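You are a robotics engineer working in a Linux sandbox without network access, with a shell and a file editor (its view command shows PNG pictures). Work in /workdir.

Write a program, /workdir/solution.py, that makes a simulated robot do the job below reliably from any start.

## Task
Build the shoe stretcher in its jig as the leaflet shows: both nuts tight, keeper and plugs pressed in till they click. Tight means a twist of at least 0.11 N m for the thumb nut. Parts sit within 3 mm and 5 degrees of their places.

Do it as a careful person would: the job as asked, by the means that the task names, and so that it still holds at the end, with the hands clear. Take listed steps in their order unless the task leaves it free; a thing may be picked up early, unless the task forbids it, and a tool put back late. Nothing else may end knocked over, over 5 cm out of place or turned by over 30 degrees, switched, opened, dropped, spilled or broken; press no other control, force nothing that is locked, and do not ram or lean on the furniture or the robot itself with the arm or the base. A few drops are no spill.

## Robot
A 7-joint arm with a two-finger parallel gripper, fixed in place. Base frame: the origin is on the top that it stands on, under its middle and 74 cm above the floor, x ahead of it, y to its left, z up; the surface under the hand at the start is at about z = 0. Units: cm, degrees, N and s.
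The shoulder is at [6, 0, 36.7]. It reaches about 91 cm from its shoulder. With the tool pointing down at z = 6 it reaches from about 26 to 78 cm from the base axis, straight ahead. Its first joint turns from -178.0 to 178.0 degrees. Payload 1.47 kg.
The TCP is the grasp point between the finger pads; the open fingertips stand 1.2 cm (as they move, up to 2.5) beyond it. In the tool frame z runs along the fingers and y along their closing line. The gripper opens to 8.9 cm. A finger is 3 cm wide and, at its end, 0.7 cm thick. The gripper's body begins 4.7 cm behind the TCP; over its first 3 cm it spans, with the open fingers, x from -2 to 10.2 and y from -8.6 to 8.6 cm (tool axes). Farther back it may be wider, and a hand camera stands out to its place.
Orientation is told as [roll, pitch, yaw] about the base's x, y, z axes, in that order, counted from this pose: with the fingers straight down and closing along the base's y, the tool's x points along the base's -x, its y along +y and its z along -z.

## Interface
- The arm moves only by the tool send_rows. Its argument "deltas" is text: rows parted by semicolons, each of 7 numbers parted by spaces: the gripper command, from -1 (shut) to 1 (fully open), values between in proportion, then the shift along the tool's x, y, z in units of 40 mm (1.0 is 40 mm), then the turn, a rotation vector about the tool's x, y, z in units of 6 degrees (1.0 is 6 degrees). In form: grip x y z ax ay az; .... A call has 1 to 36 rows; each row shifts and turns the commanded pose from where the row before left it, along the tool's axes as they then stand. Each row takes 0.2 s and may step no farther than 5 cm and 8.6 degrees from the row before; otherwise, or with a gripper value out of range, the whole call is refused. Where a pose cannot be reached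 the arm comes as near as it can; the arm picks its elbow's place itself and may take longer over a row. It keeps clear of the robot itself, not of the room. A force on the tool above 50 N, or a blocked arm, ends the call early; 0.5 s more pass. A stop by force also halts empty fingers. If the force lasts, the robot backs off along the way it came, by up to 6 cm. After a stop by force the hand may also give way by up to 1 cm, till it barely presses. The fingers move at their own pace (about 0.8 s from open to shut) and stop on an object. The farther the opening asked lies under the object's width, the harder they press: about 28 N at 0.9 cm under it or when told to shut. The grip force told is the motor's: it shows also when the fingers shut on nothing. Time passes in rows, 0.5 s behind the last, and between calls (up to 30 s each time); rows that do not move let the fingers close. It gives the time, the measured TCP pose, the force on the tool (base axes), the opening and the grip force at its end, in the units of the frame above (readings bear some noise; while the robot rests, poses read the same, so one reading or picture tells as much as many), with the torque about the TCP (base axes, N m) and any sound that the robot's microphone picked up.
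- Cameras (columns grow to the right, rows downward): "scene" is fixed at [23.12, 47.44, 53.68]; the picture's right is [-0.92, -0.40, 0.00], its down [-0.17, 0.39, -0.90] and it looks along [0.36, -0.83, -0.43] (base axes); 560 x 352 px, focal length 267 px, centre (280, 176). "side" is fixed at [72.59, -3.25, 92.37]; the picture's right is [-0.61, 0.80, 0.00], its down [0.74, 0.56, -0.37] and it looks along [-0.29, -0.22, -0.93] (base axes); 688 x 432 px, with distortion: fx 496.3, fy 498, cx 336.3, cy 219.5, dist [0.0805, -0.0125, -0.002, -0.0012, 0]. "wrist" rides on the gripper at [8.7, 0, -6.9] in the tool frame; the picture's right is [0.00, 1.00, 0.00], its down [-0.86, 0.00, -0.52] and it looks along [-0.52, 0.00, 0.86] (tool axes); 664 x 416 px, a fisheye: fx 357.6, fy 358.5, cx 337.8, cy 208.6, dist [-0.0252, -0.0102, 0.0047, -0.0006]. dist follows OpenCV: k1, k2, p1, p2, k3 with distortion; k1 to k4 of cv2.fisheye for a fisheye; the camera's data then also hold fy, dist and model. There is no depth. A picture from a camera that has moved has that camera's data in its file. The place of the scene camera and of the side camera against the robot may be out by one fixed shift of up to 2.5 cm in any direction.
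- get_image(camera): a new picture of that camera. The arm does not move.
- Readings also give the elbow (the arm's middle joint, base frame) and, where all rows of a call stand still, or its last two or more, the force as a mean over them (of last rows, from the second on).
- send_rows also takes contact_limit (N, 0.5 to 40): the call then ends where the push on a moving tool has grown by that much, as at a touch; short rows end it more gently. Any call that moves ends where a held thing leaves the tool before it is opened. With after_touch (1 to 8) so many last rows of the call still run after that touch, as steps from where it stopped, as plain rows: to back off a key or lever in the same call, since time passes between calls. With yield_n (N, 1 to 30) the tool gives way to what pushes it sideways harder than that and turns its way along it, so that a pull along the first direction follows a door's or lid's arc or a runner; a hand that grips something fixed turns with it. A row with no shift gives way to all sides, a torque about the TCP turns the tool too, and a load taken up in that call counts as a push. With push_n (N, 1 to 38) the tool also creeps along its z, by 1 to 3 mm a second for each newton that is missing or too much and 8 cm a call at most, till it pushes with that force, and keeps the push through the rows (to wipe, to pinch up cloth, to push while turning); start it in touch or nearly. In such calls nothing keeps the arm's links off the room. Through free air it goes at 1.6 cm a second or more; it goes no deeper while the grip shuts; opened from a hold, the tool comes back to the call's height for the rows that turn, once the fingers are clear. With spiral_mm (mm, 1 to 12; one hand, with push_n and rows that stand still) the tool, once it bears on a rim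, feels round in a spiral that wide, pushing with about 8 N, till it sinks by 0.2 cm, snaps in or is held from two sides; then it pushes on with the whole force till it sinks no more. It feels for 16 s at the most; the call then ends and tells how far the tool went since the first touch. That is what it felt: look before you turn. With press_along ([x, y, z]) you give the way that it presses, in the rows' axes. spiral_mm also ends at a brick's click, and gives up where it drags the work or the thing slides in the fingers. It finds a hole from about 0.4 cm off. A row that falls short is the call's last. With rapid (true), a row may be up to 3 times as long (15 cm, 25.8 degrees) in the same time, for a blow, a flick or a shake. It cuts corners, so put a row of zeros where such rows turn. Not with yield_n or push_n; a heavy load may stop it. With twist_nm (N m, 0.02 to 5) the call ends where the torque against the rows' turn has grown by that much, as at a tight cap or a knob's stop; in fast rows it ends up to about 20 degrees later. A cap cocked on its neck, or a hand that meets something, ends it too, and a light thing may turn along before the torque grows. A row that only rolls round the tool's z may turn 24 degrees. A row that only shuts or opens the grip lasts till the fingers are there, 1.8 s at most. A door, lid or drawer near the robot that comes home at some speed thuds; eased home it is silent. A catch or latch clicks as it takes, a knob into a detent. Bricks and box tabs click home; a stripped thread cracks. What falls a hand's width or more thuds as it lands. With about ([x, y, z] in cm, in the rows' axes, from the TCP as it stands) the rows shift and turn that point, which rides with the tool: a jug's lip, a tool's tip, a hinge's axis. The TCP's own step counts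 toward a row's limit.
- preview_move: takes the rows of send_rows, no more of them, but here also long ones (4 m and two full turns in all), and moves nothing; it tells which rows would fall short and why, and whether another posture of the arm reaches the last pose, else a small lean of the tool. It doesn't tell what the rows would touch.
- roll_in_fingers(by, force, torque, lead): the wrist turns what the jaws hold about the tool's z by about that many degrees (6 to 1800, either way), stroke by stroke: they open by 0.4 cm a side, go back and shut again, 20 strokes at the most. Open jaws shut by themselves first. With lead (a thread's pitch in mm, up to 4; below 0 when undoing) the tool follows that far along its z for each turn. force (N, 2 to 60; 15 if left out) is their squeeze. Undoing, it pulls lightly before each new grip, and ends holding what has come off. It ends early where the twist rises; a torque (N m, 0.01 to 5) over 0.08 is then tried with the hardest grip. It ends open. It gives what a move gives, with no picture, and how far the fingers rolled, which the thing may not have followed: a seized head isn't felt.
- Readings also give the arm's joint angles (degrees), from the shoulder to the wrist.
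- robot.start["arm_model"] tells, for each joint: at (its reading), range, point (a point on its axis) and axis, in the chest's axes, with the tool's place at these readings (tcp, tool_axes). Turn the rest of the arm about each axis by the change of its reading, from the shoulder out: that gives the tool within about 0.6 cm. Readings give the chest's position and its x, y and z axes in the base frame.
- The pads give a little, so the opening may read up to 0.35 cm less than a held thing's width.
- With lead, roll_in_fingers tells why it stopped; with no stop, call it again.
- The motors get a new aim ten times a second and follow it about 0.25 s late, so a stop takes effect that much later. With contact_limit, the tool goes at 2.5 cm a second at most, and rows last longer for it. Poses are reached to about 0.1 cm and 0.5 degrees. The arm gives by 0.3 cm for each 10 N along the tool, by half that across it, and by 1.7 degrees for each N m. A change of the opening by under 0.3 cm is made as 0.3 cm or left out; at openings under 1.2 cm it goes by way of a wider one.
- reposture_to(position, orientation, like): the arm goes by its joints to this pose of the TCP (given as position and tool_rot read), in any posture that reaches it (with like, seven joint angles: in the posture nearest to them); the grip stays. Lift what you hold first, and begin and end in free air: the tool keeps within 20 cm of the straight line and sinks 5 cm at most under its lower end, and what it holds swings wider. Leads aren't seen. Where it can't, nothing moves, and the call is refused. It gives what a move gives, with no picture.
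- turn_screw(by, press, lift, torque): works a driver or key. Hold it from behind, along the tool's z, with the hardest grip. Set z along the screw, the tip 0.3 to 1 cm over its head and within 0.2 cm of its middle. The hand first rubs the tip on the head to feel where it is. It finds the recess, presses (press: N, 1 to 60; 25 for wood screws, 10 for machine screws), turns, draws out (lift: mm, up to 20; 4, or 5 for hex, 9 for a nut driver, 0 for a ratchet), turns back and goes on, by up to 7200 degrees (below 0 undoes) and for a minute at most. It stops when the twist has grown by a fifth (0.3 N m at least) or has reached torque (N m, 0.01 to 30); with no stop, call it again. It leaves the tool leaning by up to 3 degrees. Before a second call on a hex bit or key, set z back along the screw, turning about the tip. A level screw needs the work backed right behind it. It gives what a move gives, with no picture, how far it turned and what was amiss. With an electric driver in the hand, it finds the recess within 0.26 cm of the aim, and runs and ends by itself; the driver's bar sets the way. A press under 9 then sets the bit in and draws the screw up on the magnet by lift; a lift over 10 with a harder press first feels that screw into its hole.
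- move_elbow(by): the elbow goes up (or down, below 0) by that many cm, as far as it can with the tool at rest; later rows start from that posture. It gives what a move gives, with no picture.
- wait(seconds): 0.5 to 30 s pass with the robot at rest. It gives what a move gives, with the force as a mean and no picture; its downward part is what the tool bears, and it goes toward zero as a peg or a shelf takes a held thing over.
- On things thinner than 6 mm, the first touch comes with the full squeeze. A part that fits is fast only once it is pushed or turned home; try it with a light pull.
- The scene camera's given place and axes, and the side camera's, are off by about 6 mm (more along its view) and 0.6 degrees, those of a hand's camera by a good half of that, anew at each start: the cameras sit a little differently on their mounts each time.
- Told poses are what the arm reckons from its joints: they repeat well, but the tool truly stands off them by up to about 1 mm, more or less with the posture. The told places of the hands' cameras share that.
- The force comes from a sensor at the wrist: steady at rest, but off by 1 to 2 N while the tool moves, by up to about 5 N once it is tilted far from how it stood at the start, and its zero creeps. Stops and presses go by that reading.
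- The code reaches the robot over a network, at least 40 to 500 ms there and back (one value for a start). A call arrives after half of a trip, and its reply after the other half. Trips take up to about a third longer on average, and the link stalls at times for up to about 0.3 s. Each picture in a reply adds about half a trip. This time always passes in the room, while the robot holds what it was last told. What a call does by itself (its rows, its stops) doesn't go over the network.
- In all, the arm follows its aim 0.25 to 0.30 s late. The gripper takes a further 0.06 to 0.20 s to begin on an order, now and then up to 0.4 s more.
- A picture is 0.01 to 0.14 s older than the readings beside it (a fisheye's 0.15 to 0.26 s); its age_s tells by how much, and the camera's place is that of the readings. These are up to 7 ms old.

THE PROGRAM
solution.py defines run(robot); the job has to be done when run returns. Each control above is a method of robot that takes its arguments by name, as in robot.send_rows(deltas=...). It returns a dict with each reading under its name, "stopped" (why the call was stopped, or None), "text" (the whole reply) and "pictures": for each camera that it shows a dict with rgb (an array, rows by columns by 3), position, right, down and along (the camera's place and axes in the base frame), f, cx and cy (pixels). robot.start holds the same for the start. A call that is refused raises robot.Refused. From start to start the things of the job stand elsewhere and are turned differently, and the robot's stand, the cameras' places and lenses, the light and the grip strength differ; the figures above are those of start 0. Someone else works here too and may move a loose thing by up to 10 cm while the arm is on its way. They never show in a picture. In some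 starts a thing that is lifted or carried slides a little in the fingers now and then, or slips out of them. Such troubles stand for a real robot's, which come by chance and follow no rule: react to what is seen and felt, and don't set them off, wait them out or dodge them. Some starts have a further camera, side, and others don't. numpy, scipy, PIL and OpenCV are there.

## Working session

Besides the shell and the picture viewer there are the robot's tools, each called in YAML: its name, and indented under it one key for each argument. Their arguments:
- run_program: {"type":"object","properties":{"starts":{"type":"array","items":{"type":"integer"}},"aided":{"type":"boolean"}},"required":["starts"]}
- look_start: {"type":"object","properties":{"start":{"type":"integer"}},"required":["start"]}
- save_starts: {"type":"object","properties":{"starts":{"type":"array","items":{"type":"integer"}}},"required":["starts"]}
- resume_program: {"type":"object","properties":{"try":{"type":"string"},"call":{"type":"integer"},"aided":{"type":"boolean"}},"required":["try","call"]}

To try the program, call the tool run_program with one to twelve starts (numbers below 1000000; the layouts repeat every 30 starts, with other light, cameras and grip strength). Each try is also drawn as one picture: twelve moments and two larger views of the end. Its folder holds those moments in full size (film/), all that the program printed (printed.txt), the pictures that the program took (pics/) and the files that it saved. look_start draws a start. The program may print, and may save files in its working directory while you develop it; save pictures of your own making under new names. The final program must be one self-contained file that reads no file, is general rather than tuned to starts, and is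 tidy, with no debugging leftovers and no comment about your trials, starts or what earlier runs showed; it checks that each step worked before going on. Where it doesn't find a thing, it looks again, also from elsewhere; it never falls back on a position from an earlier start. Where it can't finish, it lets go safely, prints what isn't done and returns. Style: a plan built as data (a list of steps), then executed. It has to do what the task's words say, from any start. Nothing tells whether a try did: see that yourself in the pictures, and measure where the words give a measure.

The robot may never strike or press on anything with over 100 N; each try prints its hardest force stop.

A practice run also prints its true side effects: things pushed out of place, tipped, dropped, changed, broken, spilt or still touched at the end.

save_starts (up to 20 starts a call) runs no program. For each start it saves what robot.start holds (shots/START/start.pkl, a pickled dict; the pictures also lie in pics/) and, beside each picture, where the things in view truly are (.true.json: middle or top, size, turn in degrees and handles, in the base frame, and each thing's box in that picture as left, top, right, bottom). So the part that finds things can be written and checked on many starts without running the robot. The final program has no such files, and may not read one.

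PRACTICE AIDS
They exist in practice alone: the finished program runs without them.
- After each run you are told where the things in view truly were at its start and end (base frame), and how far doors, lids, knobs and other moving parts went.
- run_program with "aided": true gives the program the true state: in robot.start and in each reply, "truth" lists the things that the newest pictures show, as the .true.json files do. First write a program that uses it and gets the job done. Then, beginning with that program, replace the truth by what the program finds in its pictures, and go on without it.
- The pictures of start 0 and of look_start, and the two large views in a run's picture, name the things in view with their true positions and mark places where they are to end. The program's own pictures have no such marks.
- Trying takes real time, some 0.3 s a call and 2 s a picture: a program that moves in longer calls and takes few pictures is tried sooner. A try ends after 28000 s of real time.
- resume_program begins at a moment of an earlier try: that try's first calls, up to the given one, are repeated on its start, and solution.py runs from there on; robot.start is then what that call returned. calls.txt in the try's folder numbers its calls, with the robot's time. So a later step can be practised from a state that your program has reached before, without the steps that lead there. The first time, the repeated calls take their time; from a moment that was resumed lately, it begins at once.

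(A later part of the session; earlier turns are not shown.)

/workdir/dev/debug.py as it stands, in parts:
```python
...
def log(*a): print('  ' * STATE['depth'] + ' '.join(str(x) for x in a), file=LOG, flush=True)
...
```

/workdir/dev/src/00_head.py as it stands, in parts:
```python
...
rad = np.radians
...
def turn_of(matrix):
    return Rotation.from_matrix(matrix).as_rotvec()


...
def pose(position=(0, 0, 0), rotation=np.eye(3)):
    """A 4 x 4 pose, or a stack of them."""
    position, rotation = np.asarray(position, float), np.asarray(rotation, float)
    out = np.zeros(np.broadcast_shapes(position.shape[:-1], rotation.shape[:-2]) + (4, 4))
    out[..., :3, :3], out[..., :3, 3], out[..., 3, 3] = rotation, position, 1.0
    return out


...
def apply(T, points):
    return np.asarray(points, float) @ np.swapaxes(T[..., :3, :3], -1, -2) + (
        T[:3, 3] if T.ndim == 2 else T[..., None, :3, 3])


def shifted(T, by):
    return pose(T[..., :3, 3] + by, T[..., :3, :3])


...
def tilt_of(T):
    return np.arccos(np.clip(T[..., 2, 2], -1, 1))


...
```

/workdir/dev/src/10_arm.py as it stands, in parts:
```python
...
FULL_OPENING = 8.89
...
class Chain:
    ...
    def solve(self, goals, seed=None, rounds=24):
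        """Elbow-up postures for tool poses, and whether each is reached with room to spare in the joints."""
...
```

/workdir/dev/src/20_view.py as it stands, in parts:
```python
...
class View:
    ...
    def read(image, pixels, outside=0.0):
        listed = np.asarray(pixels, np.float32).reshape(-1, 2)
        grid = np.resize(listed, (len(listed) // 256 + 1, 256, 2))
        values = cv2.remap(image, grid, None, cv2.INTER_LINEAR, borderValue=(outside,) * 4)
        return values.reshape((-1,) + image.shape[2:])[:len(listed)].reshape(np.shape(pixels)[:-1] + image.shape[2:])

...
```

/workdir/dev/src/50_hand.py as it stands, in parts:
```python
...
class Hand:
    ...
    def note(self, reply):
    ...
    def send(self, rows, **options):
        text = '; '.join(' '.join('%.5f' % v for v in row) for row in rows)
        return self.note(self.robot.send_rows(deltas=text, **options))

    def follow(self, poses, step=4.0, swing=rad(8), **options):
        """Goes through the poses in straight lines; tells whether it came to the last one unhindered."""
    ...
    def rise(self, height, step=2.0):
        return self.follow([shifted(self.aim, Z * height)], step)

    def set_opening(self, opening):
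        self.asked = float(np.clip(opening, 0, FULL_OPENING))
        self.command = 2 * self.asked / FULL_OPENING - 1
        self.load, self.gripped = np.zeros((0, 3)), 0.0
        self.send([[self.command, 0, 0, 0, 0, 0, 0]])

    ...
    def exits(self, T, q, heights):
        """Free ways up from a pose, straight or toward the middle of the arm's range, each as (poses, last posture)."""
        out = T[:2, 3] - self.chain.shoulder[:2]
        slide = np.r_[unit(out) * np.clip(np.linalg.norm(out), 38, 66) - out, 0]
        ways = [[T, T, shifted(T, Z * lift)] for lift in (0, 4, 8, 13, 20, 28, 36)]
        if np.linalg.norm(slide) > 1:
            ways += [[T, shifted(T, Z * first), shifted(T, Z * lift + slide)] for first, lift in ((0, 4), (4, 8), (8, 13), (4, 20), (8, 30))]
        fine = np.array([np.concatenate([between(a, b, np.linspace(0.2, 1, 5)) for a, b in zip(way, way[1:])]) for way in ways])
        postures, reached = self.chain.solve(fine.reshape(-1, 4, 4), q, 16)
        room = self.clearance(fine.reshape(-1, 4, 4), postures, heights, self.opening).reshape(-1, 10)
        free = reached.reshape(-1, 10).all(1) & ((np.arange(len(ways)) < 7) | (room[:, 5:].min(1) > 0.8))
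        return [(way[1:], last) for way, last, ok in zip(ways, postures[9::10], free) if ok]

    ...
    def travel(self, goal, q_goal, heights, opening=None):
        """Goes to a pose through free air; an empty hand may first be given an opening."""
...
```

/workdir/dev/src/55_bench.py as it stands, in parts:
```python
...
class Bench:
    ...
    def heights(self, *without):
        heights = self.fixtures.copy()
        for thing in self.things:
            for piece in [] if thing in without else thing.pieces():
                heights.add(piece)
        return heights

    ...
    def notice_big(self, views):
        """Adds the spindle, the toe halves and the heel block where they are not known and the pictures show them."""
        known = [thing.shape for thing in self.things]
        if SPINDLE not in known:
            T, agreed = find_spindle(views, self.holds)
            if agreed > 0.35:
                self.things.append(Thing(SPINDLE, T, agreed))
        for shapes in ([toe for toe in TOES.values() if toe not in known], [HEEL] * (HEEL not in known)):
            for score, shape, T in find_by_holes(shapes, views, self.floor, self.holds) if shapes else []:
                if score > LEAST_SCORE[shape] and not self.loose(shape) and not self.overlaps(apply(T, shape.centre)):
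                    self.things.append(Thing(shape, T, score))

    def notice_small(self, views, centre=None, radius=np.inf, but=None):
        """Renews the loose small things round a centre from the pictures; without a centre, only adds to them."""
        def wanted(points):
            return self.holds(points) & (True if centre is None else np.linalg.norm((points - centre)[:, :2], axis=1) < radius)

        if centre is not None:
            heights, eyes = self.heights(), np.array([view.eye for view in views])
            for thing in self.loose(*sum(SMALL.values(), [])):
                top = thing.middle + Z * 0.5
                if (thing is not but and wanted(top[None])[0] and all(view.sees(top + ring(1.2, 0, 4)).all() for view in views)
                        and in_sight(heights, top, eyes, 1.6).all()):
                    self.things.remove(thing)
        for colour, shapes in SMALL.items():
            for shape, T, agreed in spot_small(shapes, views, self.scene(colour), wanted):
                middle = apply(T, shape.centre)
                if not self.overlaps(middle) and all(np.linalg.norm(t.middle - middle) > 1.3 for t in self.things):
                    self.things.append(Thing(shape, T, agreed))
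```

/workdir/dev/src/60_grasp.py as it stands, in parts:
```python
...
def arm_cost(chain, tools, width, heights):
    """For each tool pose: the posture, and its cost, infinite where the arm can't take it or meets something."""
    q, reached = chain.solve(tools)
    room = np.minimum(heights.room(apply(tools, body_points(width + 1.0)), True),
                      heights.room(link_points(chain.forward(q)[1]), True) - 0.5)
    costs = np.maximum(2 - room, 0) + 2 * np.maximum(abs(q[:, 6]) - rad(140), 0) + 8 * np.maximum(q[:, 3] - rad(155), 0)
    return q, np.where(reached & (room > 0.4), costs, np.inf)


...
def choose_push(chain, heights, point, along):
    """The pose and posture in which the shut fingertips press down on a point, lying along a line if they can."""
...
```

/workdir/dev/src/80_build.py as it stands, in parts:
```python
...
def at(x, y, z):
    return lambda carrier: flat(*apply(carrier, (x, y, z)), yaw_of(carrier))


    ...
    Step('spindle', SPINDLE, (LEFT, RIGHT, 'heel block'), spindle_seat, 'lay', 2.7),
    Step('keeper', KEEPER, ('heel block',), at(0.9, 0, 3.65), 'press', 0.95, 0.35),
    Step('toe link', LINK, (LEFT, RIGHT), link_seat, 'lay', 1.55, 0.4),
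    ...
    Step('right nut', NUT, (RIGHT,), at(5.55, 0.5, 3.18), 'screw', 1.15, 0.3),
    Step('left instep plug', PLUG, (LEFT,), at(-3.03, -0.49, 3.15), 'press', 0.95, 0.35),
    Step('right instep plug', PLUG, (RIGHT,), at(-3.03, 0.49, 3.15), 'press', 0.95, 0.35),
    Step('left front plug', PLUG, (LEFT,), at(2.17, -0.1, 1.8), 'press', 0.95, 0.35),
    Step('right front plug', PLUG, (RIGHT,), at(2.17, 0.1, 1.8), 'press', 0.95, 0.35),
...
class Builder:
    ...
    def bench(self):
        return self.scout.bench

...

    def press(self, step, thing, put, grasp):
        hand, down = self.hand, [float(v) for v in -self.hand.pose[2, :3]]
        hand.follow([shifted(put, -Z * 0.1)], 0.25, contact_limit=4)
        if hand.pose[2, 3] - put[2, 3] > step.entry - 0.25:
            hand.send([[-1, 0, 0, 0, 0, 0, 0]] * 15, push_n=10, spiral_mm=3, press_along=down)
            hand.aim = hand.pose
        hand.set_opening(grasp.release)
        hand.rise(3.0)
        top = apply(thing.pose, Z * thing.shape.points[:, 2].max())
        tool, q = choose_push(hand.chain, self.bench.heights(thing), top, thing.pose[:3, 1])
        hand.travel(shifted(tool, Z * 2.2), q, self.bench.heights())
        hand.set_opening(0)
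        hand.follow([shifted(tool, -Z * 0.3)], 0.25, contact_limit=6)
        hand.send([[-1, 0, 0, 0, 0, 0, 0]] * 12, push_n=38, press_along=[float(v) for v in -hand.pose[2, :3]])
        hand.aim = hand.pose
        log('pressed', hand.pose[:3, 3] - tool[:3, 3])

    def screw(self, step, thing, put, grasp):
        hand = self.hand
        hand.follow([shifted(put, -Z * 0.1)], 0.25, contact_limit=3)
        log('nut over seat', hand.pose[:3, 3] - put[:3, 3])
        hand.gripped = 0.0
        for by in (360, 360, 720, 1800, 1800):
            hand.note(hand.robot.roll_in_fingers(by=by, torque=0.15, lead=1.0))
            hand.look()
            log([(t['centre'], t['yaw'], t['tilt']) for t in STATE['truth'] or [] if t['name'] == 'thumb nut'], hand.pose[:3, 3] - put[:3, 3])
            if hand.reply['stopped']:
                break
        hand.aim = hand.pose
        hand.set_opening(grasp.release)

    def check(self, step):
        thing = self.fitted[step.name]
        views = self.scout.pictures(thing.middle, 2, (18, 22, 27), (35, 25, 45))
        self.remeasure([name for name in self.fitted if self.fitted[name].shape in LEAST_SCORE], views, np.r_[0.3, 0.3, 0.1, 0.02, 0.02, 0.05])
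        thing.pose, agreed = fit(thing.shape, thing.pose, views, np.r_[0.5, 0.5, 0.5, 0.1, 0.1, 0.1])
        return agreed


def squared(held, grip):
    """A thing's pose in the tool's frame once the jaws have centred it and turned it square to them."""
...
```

```bash
cd /workdir
python - <<'EOF'
p='dev/src/50_hand.py'; s=open(p).read()
s=s.replace('''    def set_opening(self''','''    def bear_down(self, most, floor):
        """From a touch, pushes straight down in stages till a click, a force or a height; tells whether it clicked.

        The arm gives sideways under load, so each stage also takes back the drift and the side force of the last.
        """
        start, rest, aim, back = self.pose, self.force, self.pose, np.zeros(2)
        for stage in range(14):
            load = self.force[2] - rest[2]
            if load > most - 2 or self.pose[2, 3] < floor:
                break
            more = min(most - load, 5.0 if stage < 2 else 8.0)
            astray = (self.pose - start)[:2, 3] - 0.018 * (self.force - rest)[:2]
            back = back - 0.8 * astray
            ahead = back * more / max(load, 8.0)
            rows = self.rows([shifted(aim, np.r_[back + ahead, -0.03 * more])], 0.1)
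            back, aim = back + ahead, shifted(aim, -Z * 0.03 * more)
            self.aim = shifted(aim, np.r_[back, 0])
            self.send(rows + [[self.command, 0, 0, 0, 0, 0, 0]] * 2)
            log('  stage', (self.pose - start)[:3, 3], self.force - rest, back, self.reply.get('heard'), np.degrees(turn_of(self.pose[:3, :3] @ start[:3, :3].T)))
            if self.reply.get('heard') or self.reply['stopped']:
                break
        clicked = 'snap' in str(self.reply.get('heard')) or 'click' in str(self.reply.get('heard'))
        if self.reply['stopped']:
            self.aim = self.pose
        self.follow([pose(np.r_[start[:2, 3], self.pose[2, 3] + 0.03], start[:3, :3])], 0.4)
        return clicked

    def set_opening(self''')
s=s.replace("for first, lift in ((0, 4), (4, 8), (8, 13), (4, 20), (8, 30))]","\n                     for first, lift in ((0, 4), (2, 6), (4, 8), (8, 13), (4, 20), (8, 30))]").replace("slide)] \n","slide)]\n")
open(p,'w').write(s)
p='dev/src/60_grasp.py'; s=open(p).read()
s=s.replace('''    q, reached = chain.solve(tools)
    room = np.minimum''','''    q, reached = chain.solve(tools)
    reached &= chain.solve(shifted(tools, Z * 6.0), q, 8)[1]
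    room = np.minimum''')
open(p,'w').write(s)
p='dev/src/55_bench.py'; s=open(p).read()
s=s.replace("""        known = [thing.shape for thing in self.things]
""","""        known = [thing.shape for thing in self.things]
        if not views:
            return
""").replace("""        if centre is not None:
            heights, eyes""","""        if not views:
            return
        if centre is not None:
            heights, eyes""")
open(p,'w').write(s)
p='dev/src/80_build.py'; s=open(p).read()
s=s.replace("at(0.9, 0, 3.65), 'press', 0.95, 0.35","at(0.9, 0, 3.72), 'press', 0.9, 0.3").replace("3.15), 'press', 0.95, 0.35","3.3), 'press', 0.9, 0.0").replace("1.8), 'press', 0.95, 0.35","1.9), 'press', 0.9, 0.0")
old=s[s.index("    def press(self"):s.index("    def check(self")]
s=s.replace(old,'''    def press(self, step, thing, put, grasp):
        hand, down = self.hand, [float(v) for v in -self.hand.pose[2, :3]]
        hand.follow([shifted(put, -Z * 0.1)], 0.25, contact_limit=3)
        log('touch', hand.pose[:3, 3] - put[:3, 3])
        if hand.pose[2, 3] - put[2, 3] > step.entry - 0.22:
            hand.send([[-1, 0, 0, 0, 0, 0, 0]] * 15, push_n=8, spiral_mm=3, press_along=down)
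            hand.aim = hand.pose
            log('spiral', hand.pose[:3, 3] - put[:3, 3])
        clicked = hand.bear_down(42, put[2, 3] - 0.4)
        log('held push', hand.pose[:3, 3] - put[:3, 3])
        hand.set_opening(grasp.release)
        if clicked:
            return
        hand.rise(3.0)
        top = apply(thing.pose, Z * thing.shape.points[:, 2].max())
        tool, q = choose_push(hand.chain, self.bench.heights(thing), top, thing.pose[:3, 1])
        hand.travel(shifted(tool, Z * 2.2), q, self.bench.heights())
        hand.set_opening(0)
        hand.follow([shifted(tool, -Z * 0.3)], 0.25, contact_limit=3)
        log('touch', hand.pose[:3, 3] - tool[:3, 3])
        hand.bear_down(44, tool[2, 3] - 0.4)
        log('pressed', hand.pose[:3, 3] - tool[:3, 3])

    def screw(self, step, thing, put, grasp):
        hand = self.hand
        hand.follow([shifted(put, -Z * 0.1)], 0.25, contact_limit=3)
        log('nut over seat', hand.pose[:3, 3] - put[:3, 3])
        hand.gripped, height = 0.0, hand.pose[2, 3] - put[2, 3]
        for _ in range(6):
            reply = hand.note(hand.robot.roll_in_fingers(by=720, torque=0.16, lead=0.75))
            hand.aim, height = hand.pose, max(height - 0.075 * reply['fingers rolled'] / 360, 0)
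            log(hand.pose[:3, 3] - put[:3, 3], np.degrees(tilt_of(hand.pose)))
            hand.asked = hand.opening
            hand.command = 2 * hand.asked / FULL_OPENING - 1
            hand.follow([shifted(put, Z * height)], swing=rad(8))
            if reply['stopped']:
                break
        for torque in (0.16, 0.22, 0.3, 0.45) if 'right' in step.name else ():
            hand.note(hand.robot.roll_in_fingers(by=180, torque=torque, lead=0.75))
            hand.aim = hand.pose
        hand.set_opening(grasp.release)

''')
open(p,'w').write(s)
EOF
dev/mk
```

```text
(no output)
```

run_program:
  starts: [4,5]
  aided: true

```text
start 4: the program ran to its end; ended at 938 s after 294 calls; force stops 1, the hardest at 50 N; side effects: none; picture: runs/016_start4/film.png
truly, at the start (base frame, cm): toe half middle [6.3, 36.7, 2.2], turned 84.0 degrees; toe half middle [-3.3, 29.5, 2.2], turned 64.0 degrees; heel block middle [58.9, 21.0, 2.3], turned -105.0 degrees; spreader spindle middle [36.6, 16.9, 2.3], turned -126.0 degrees; toe link middle [45.8, 39.3, 1.9], turned 3.0 degrees; brass keeper middle [31.1, 38.0, 1.7], turned -18.0 degrees; thumb nut middle [57.2, 27.0, 0.5], turned 173.0 degrees; bunion plug middle [41.0, 43.0, 1.8], turned 152.0 degrees; bunion plug middle [48.5, 26.7, 1.0], turned 130.0 degrees; thumb nut middle [42.1, 39.0, 1.3], turned 148.0 degrees; bunion plug middle [35.3, 33.7, 1.8], turned -14.0 degrees; bunion plug middle [24.8, 38.0, 1.8], turned 19.0 degrees; sanding sleeve middle [67.8, 27.5, 2.5], turned 0.0 degrees; parts board middle [37.0, 38.6, 1.3], turned 3.0 degrees; brass spacer middle [66.0, 36.5, 0.7], turned 0.0 degrees; rubber drum middle [76.5, 25.5, 2.5], turned 0.0 degrees
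truly, at the end (base frame, cm): toe half middle [35.8, 21.8, 3.4], turned 0.0 degrees; toe half middle [35.8, 27.1, 3.4], turned 0.0 degrees; heel block middle [16.1, 24.5, 3.5], turned 0.0 degrees; spreader spindle middle [19.3, 24.5, 4.6], turned 0.0 degrees; toe link middle [41.4, 24.4, 4.2], turned 0.0 degrees; brass keeper middle [17.0, 24.5, 5.8], turned 0.0 degrees; thumb nut middle [41.4, 26.7, 5.9], turned 169.0 degrees; bunion plug middle [41.0, 43.0, 1.8], turned 152.0 degrees; bunion plug middle [48.5, 26.7, 1.0], turned 130.0 degrees; thumb nut middle [41.4, 26.6, 4.9], turned 126.0 degrees; bunion plug middle [35.3, 33.7, 1.8], turned -14.0 degrees; bunion plug middle [24.8, 38.0, 1.8], turned 19.0 degrees
CRASH <run_path>.Trouble: the hand does not come to its place

start 5: the program ran to its end; ended at 3401 s after 1161 calls; force stops 0; side effects: none; picture: runs/016_start5/film.png
truly, at the start (base frame, cm): toe half middle [25.4, 3.0, 2.2], turned 3.0 degrees; toe half middle [29.4, 14.0, 2.2], turned 16.0 degrees; heel block middle [26.6, -43.8, 2.3], turned 94.0 degrees; spreader spindle middle [34.9, -22.3, 3.0], turned -91.0 degrees; toe link middle [38.2, -39.0, 1.9], turned -91.0 degrees; brass keeper middle [41.5, -54.6, 0.9], turned -148.0 degrees; thumb nut middle [18.2, -40.3, 0.5], turned 16.0 degrees; bunion plug middle [44.9, 3.9, 1.0], turned -109.0 degrees; bunion plug middle [26.9, -21.4, 2.2], turned 0.0 degrees; thumb nut middle [14.7, -23.0, 0.5], turned 60.0 degrees; bunion plug middle [25.7, -31.0, 2.2], turned -4.0 degrees; bunion plug middle [41.2, -42.6, 1.8], turned -41.0 degrees; leaflet middle [57.9, -25.6, 13.3], turned -88.0 degrees; parts board middle [38.0, -30.2, 1.3], turned -91.0 degrees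; brass spacer middle [36.5, -56.0, 0.7], turned -90.0 degrees; sanding sleeve middle [27.5, -57.8, 2.5], turned -90.0 degrees
truly, at the end (base frame, cm): toe half middle [21.8, -25.7, 3.4], turned -90.0 degrees; toe half middle [27.2, -25.7, 3.4], turned -90.0 degrees; heel block middle [24.5, -6.2, 3.5], turned -89.0 degrees; spreader spindle middle [24.5, -9.3, 4.6], turned -90.0 degrees; toe link middle [24.5, -31.2, 4.2], turned -90.0 degrees; brass keeper middle [24.5, -7.1, 5.8], turned -89.0 degrees; thumb nut middle [26.7, -31.2, 5.2], turned 18.0 degrees; bunion plug middle [22.3, -22.6, 5.5], turned 157.0 degrees; bunion plug middle [27.1, -27.8, 4.1], turned 119.0 degrees; thumb nut middle [22.3, -31.2, 4.9], turned 47.0 degrees; bunion plug middle [18.0, -50.0, 1.0], turned -62.0 degrees; bunion plug middle [26.7, -22.6, 5.6], turned -118.0 degrees; sanding sleeve middle [27.5, -57.8, 2.5], turned -90.0 degrees; rubber drum middle [25.5, -66.5, 2.5], turned -90.0 degrees; brass spacer middle [36.5, -56.0, 0.7], turned -90.0 degrees; knurled nut middle [35.5, -63.0, 0.7], turned -90.0 degrees
```

```bash
cd /workdir; dev/lg 016_start4 'press  keeper' 400 200 | grep -v 'notice_\|> inspect\|> take\|> bring\|fit heel\|fit toe half\|^f\|contact_limit.: 6} z [0-9.]* F[^M]*M[^w]*w[23]' | cut -c1-190| head -70
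```

```text
  > press  keeper <keeper [-11.87   0.1    4.88] y179.8 t0.0 s0.95>   [call 168, t 338]
    #169 send_rows {'contact_limit': 3} z 8.55 F[-0.1, 0.2, 1.1] M[0.0, -0.01, 0.01] w1.80 stopped in row 6: TOUCH 
    touch [0.01 0.03 0.11]
    #170 send_rows {} z 8.55 F[0.1, -0.3, 0.2] M[0.05, 0.05, -0.01] w1.80 stopped in row 3: the force on the tool passed its limit at 50 N (the readings are from after the stop) {'stops so f
      stage [-0.05 -0.02  0.  ] [ 0.2 -0.5 -0.9] [0. 0.] None [0.  0.  0.1]
    #171 send_rows {} z 8.55 F[0.1, -0.4, -0.3] M[0.06, 0.01, 0.0] w1.80  {'stops so far': '1, the hardest at 50 N'}
    held push [0.01 0.06 0.11]
    #172 send_rows {} z 8.55 F[0.2, -0.4, 0.0] M[0.08, 0.03, 0.0] w3.20  {'stops so far': '1, the hardest at 50 N'}
    #173 send_rows {} z 11.56 F[-0.5, -0.6, -0.1] M[0.09, -0.07, 0.0] w3.20  {'stops so far': '1, the hardest at 50 N'}
    #174 send_rows {} z 11.17 F[-0.1, 0.3, -0.5] M[-0.02, 0.01, 0.01] w3.20  {'stops so far': '1, the hardest at 50 N'}
    #175 send_rows {} z 11.16 F[-0.4, 0.0, -0.6] M[0.01, -0.03, -0.01] w0.00  {'stops so far': '1, the hardest at 50 N'}
    #176 send_rows {'contact_limit': 3} z 9.12 F[-0.1, 0.1, 0.8] M[0.0, -0.01, 0.0] w0.00 stopped in row 10: TOUCH {'stops so far': '1, the hardest at 50 N'}
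    touch [0.06 0.02 0.11]
    #177 send_rows {} z 9.10 F[-0.1, 0.0, 6.0] M[0.0, 0.03, 0.0] w0.00  {'stops so far': '1, the hardest at 50 N'}
      stage [-0.03  0.03 -0.02] [ 0.  -0.1  5.2] [0. 0.] None [ 0.  -0.   0.1]
    #178 send_rows {} z 9.09 F[-1.2, 0.1, 10.1] M[-0.05, 0.08, 0.02] w0.00  {'stops so far': '1, the hardest at 50 N'}
      stage [ 0.04  0.02 -0.03] [-1.1  0.   9.3] [ 0.04 -0.04] None [0.07 0.12 0.1 ]
    #179 send_rows {} z 8.98 F[-1.5, 0.1, 14.4] M[-0.11, 0.15, 0.04] w0.00  {'heard': 'snap', 'stops so far': '1, the hardest at 50 N'}
      stage [ 0.04  0.02 -0.14] [-1.4  0.  13.6] [-0.02 -0.11] snap [-0.03  0.1   0.1 ]
    #180 send_rows {} z 9.00 F[0.7, 0.0, 0.4] M[-0.06, 0.04, 0.02] w0.00  {'stops so far': '1, the hardest at 50 N'}
    pressed [ 0.01  0.   -0.01]
  #181 send_rows {} z 11.96 F[0.0, 0.6, -0.7] M[-0.09, 0.04, 0.03] w0.00  {'stops so far': '1, the hardest at 50 N'}
  > check  keeper [call 181, t 360]
    fit keeper (v47, v48) moved [ 0.01  0.   -0.  ] [ 0.68  2.09 -0.83] agreed 0.95 -> [-11.91   0.12   4.88] y178.9 t2.2
  < check 0.95
> do  toe link [call 187, t 373]
  < inspect (v49, v50) <toe link [16.88 14.85  1.86] y3.0 t0.3 s0.92> TRUE toe link d[-0.07 -0.02  0.16] dyaw 0.1 tilt 0
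  < choose_grasp <grasp c0.07 w1.8 open 3.2/3.2 lean 0/0 q[ 45.  44.   0. 106.   0.  30. -49.]>
    #192 send_rows {} z 8.51 F[-0.1, -0.2, 0.1] M[0.05, 0.0, 0.01] w3.17  {'stops so far': '1, the hardest at 50 N'}
    #193 send_rows {} z 7.11 F[0.3, -0.2, 0.1] M[0.05, 0.05, 0.01] w3.17  {'stops so far': '1, the hardest at 50 N'}
    fit toe link (v51) moved [ 0.01  0.1  -0.01] [ 0.02  0.   -0.15] agreed 0.91 -> [16.89 14.96  1.84] y2.8 t0.3
    #195 send_rows {} z 5.59 F[0.8, -0.2, -0.3] M[0.06, 0.12, 0.01] w3.17  {'stops so far': '1, the hardest at 50 N'}
    #197 send_rows {} z 4.06 F[0.1, -0.3, 0.0] M[0.05, 0.01, 0.0] w1.80  {'stops so far': '1, the hardest at 50 N'}
    #198 send_rows {} z 6.02 F[0.1, -0.2, -0.5] M[0.06, 0.03, 0.0] w1.80  {'stops so far': '1, the hardest at 50 N'}
    #199 send_rows {} z 9.58 F[0.0, 0.2, -1.1] M[-0.01, 0.02, 0.0] w1.80  {'stops so far': '1, the hardest at 50 N'}
    fit toe link (v52) moved [-0.01  0.01 -0.03] [ 1.64  0.01 -0.05] agreed 0.43 -> [12.35 -0.05  7.34] y0.1 t1.6
    #201 send_rows {} z 8.75 F[0.3, -0.2, -0.3] M[0.05, 0.05, 0.0] w1.80  {'stops so far': '1, the hardest at 50 N'}
    #202 send_rows {} z 8.35 F[0.3, -0.1, 0.0] M[0.04, 0.03, 0.0] w1.80  {'stops so far': '1, the hardest at 50 N'}
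  > lay  toe link <toe link [12.46 -0.03  4.09] y-0.7 t0.0 s0.92>   [call 202, t 399]
    #203 send_rows {'contact_limit': 4} z 6.57 F[0.4, 0.0, -0.4] M[0.02, 0.06, 0.0] w1.80 stopped in row 9: TOUCH {'stops so far': '1, the hardest at 50 N'}
    #204 send_rows {} z 6.56 F[-0.1, -0.2, -0.2] M[0.04, 0.0, 0.0] w3.24  {'stops so far': '1, the hardest at 50 N'}
  #205 send_rows {} z 9.50 F[0.1, -0.4, 0.1] M[0.08, 0.02, -0.01] w3.24  {'stops so far': '1, the hardest at 50 N'}
  > check  toe link [call 205, t 404]
    fit toe link (v53, v54) moved [-0.06 -0.08 -0.14] [ 0.93 -1.42 -0.31] agreed 0.64 -> [12.4  -0.1   3.94] y-1.0 t1.7
  < check 0.64
> do  left nut [call 210, t 411]
  < inspect (v55, v56) <thumb nut [13.19 14.55  0.78] y-2.8 t0.1 s0.98> TRUE thumb nut d[-0.06 -0.03 -0.02] dyaw -150.6 tilt 0
  < choose_grasp <grasp c0.05 w1.7 open 3.1/3.1 lean 0/0 q[ 47.  41.  -0. 112.  -0.  26.  35.]>
    #215 send_rows {} z 7.79 F[0.1, -0.8, 0.4] M[0.11, 0.04, 0.06] w3.17  {'stops so far': '1, the hardest at 50 N'}
    #216 send_rows {} z 6.51 F[0.6, -0.5, 0.1] M[0.09, 0.1, -0.01] w3.17  {'stops so far': '1, the hardest at 50 N'}
    fit thumb nut (v57) moved [-0.02  0.06 -0.01] [-0.  0.  0.] agreed 0.95 -> [13.17 14.61  0.77] y-2.7 t0.1
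    #218 send_rows {} z 4.93 F[0.2, -0.7, 0.2] M[0.12, 0.04, 0.01] w3.17  {'stops so far': '1, the hardest at 50 N'}
    #220 send_rows {} z 3.49 F[0.5, -0.3, 0.1] M[0.1, 0.07, 0.0] w1.69  {'stops so far': '1, the hardest at 50 N'}
    #221 send_rows {} z 5.48 F[0.2, -0.3, -0.4] M[0.06, 0.04, 0.0] w1.69  {'stops so far': '1, the hardest at 50 N'}
    #222 send_rows {} z 9.81 F[0.2, -0.4, -0.4] M[0.08, 0.06, 0.01] w1.69  {'stops so far': '1, the hardest at 50 N'}
    fit thumb nut (v58) moved [-0.03  0.01 -0.02] [-0.01 -1.   -0.  ] agreed 0.99 -> [12.39  2.16  7.07] y-15.5 t0.8
    #224 send_rows {} z 9.22 F[-0.1, 0.2, -0.1] M[-0.01, 0.0, 0.0] w1.69  {'stops so far': '1, the hardest at 50 N'}
    #225 send_rows {} z 8.72 F[0.3, -0.1, -0.3] M[0.03, 0.06, 0.0] w1.69  {'stops so far': '1, the hardest at 50 N'}
  > screw  left nut <thumb nut [12.44  2.22  4.41] y-15.5 t0.0 s0.98>   [call 225, t 442]
    #226 send_rows {'contact_limit': 3} z 7.55 F[0.0, -0.6, 0.1] M[0.07, 0.03, 0.02] w1.69 stopped in row 7: TOUCH {'stops so far': '1, the hardest at 50 N'}
    nut over seat [0.04 0.03 0.4 ]
    #227 roll_in_fingers {'by': 720, 'torque': 0.16, 'lead': 0.75} z 7.45 F[0.3, -0.1, -0.1] M[0.03, 0.06, 0.01] w2.59  {'stops so far': '1, the hardest at 50 N', 'fingers rolled': 720.0, 's
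    [-0.06  0.14  0.3 ] 178.970446971798
    #228 send_rows {} z 7.42 F[0.3, -0.2, 0.2] M[0.04, 0.05, 0.01] w2.59  {'out of reach, approached as far as the arm can': 'row 18 (row 18: joint 5, 7 at its end (1 is at the shoulder); sh
    #229 roll_in_fingers {'by': 720, 'torque': 0.16, 'lead': 0.75} z 7.36 F[0.3, -0.3, -0.1] M[0.07, 0.05, 0.01] w2.59  {'stops so far': '1, the hardest at 50 N', 'fingers rolled': 720.0, 's
    [-0.12  0.16  0.21] 178.06872094604392
    #230 send_rows {} z 7.17 F[-0.4, -0.2, -0.4] M[0.04, -0.04, 0.01] w2.59  {'stops so far': '1, the hardest at 50 N'}
    #231 roll_in_fingers {'by': 720, 'torque': 0.16, 'lead': 0.75} z 7.16 F[0.5, 0.0, 0.1] M[0.01, 0.08, 0.01] w2.56  {'stops so far': '1, the hardest at 50 N', 'fingers rolled': 720.0, 'str
    [-0.23  0.14  0.01] 179.00000000000045
    #232 send_rows {} z 7.12 F[0.1, -0.8, -0.1] M[0.12, 0.02, 0.01] w2.56  {'out of reach, approached as far as the arm can': 'row 18 (row 18: joint 5, 7 at its end (1 is at the shoulder); s
```

```bash
cd /workdir; ls; wc -l dev/src/*.py dev/debug.py
```

```text
__pycache__
dev
pics
runs
shots
solution.py
start0
   107 dev/src/00_head.py
    65 dev/src/10_arm.py
   166 dev/src/20_view.py
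    98 dev/src/30_jig.py
   140 dev/src/35_shapes.py
   101 dev/src/40_space.py
   389 dev/src/45_find.py
   164 dev/src/50_hand.py
   113 dev/src/55_bench.py
   160 dev/src/60_grasp.py
   124 dev/src/70_eye.py
   282 dev/src/80_build.py
    94 dev/debug.py
  2003 total
```

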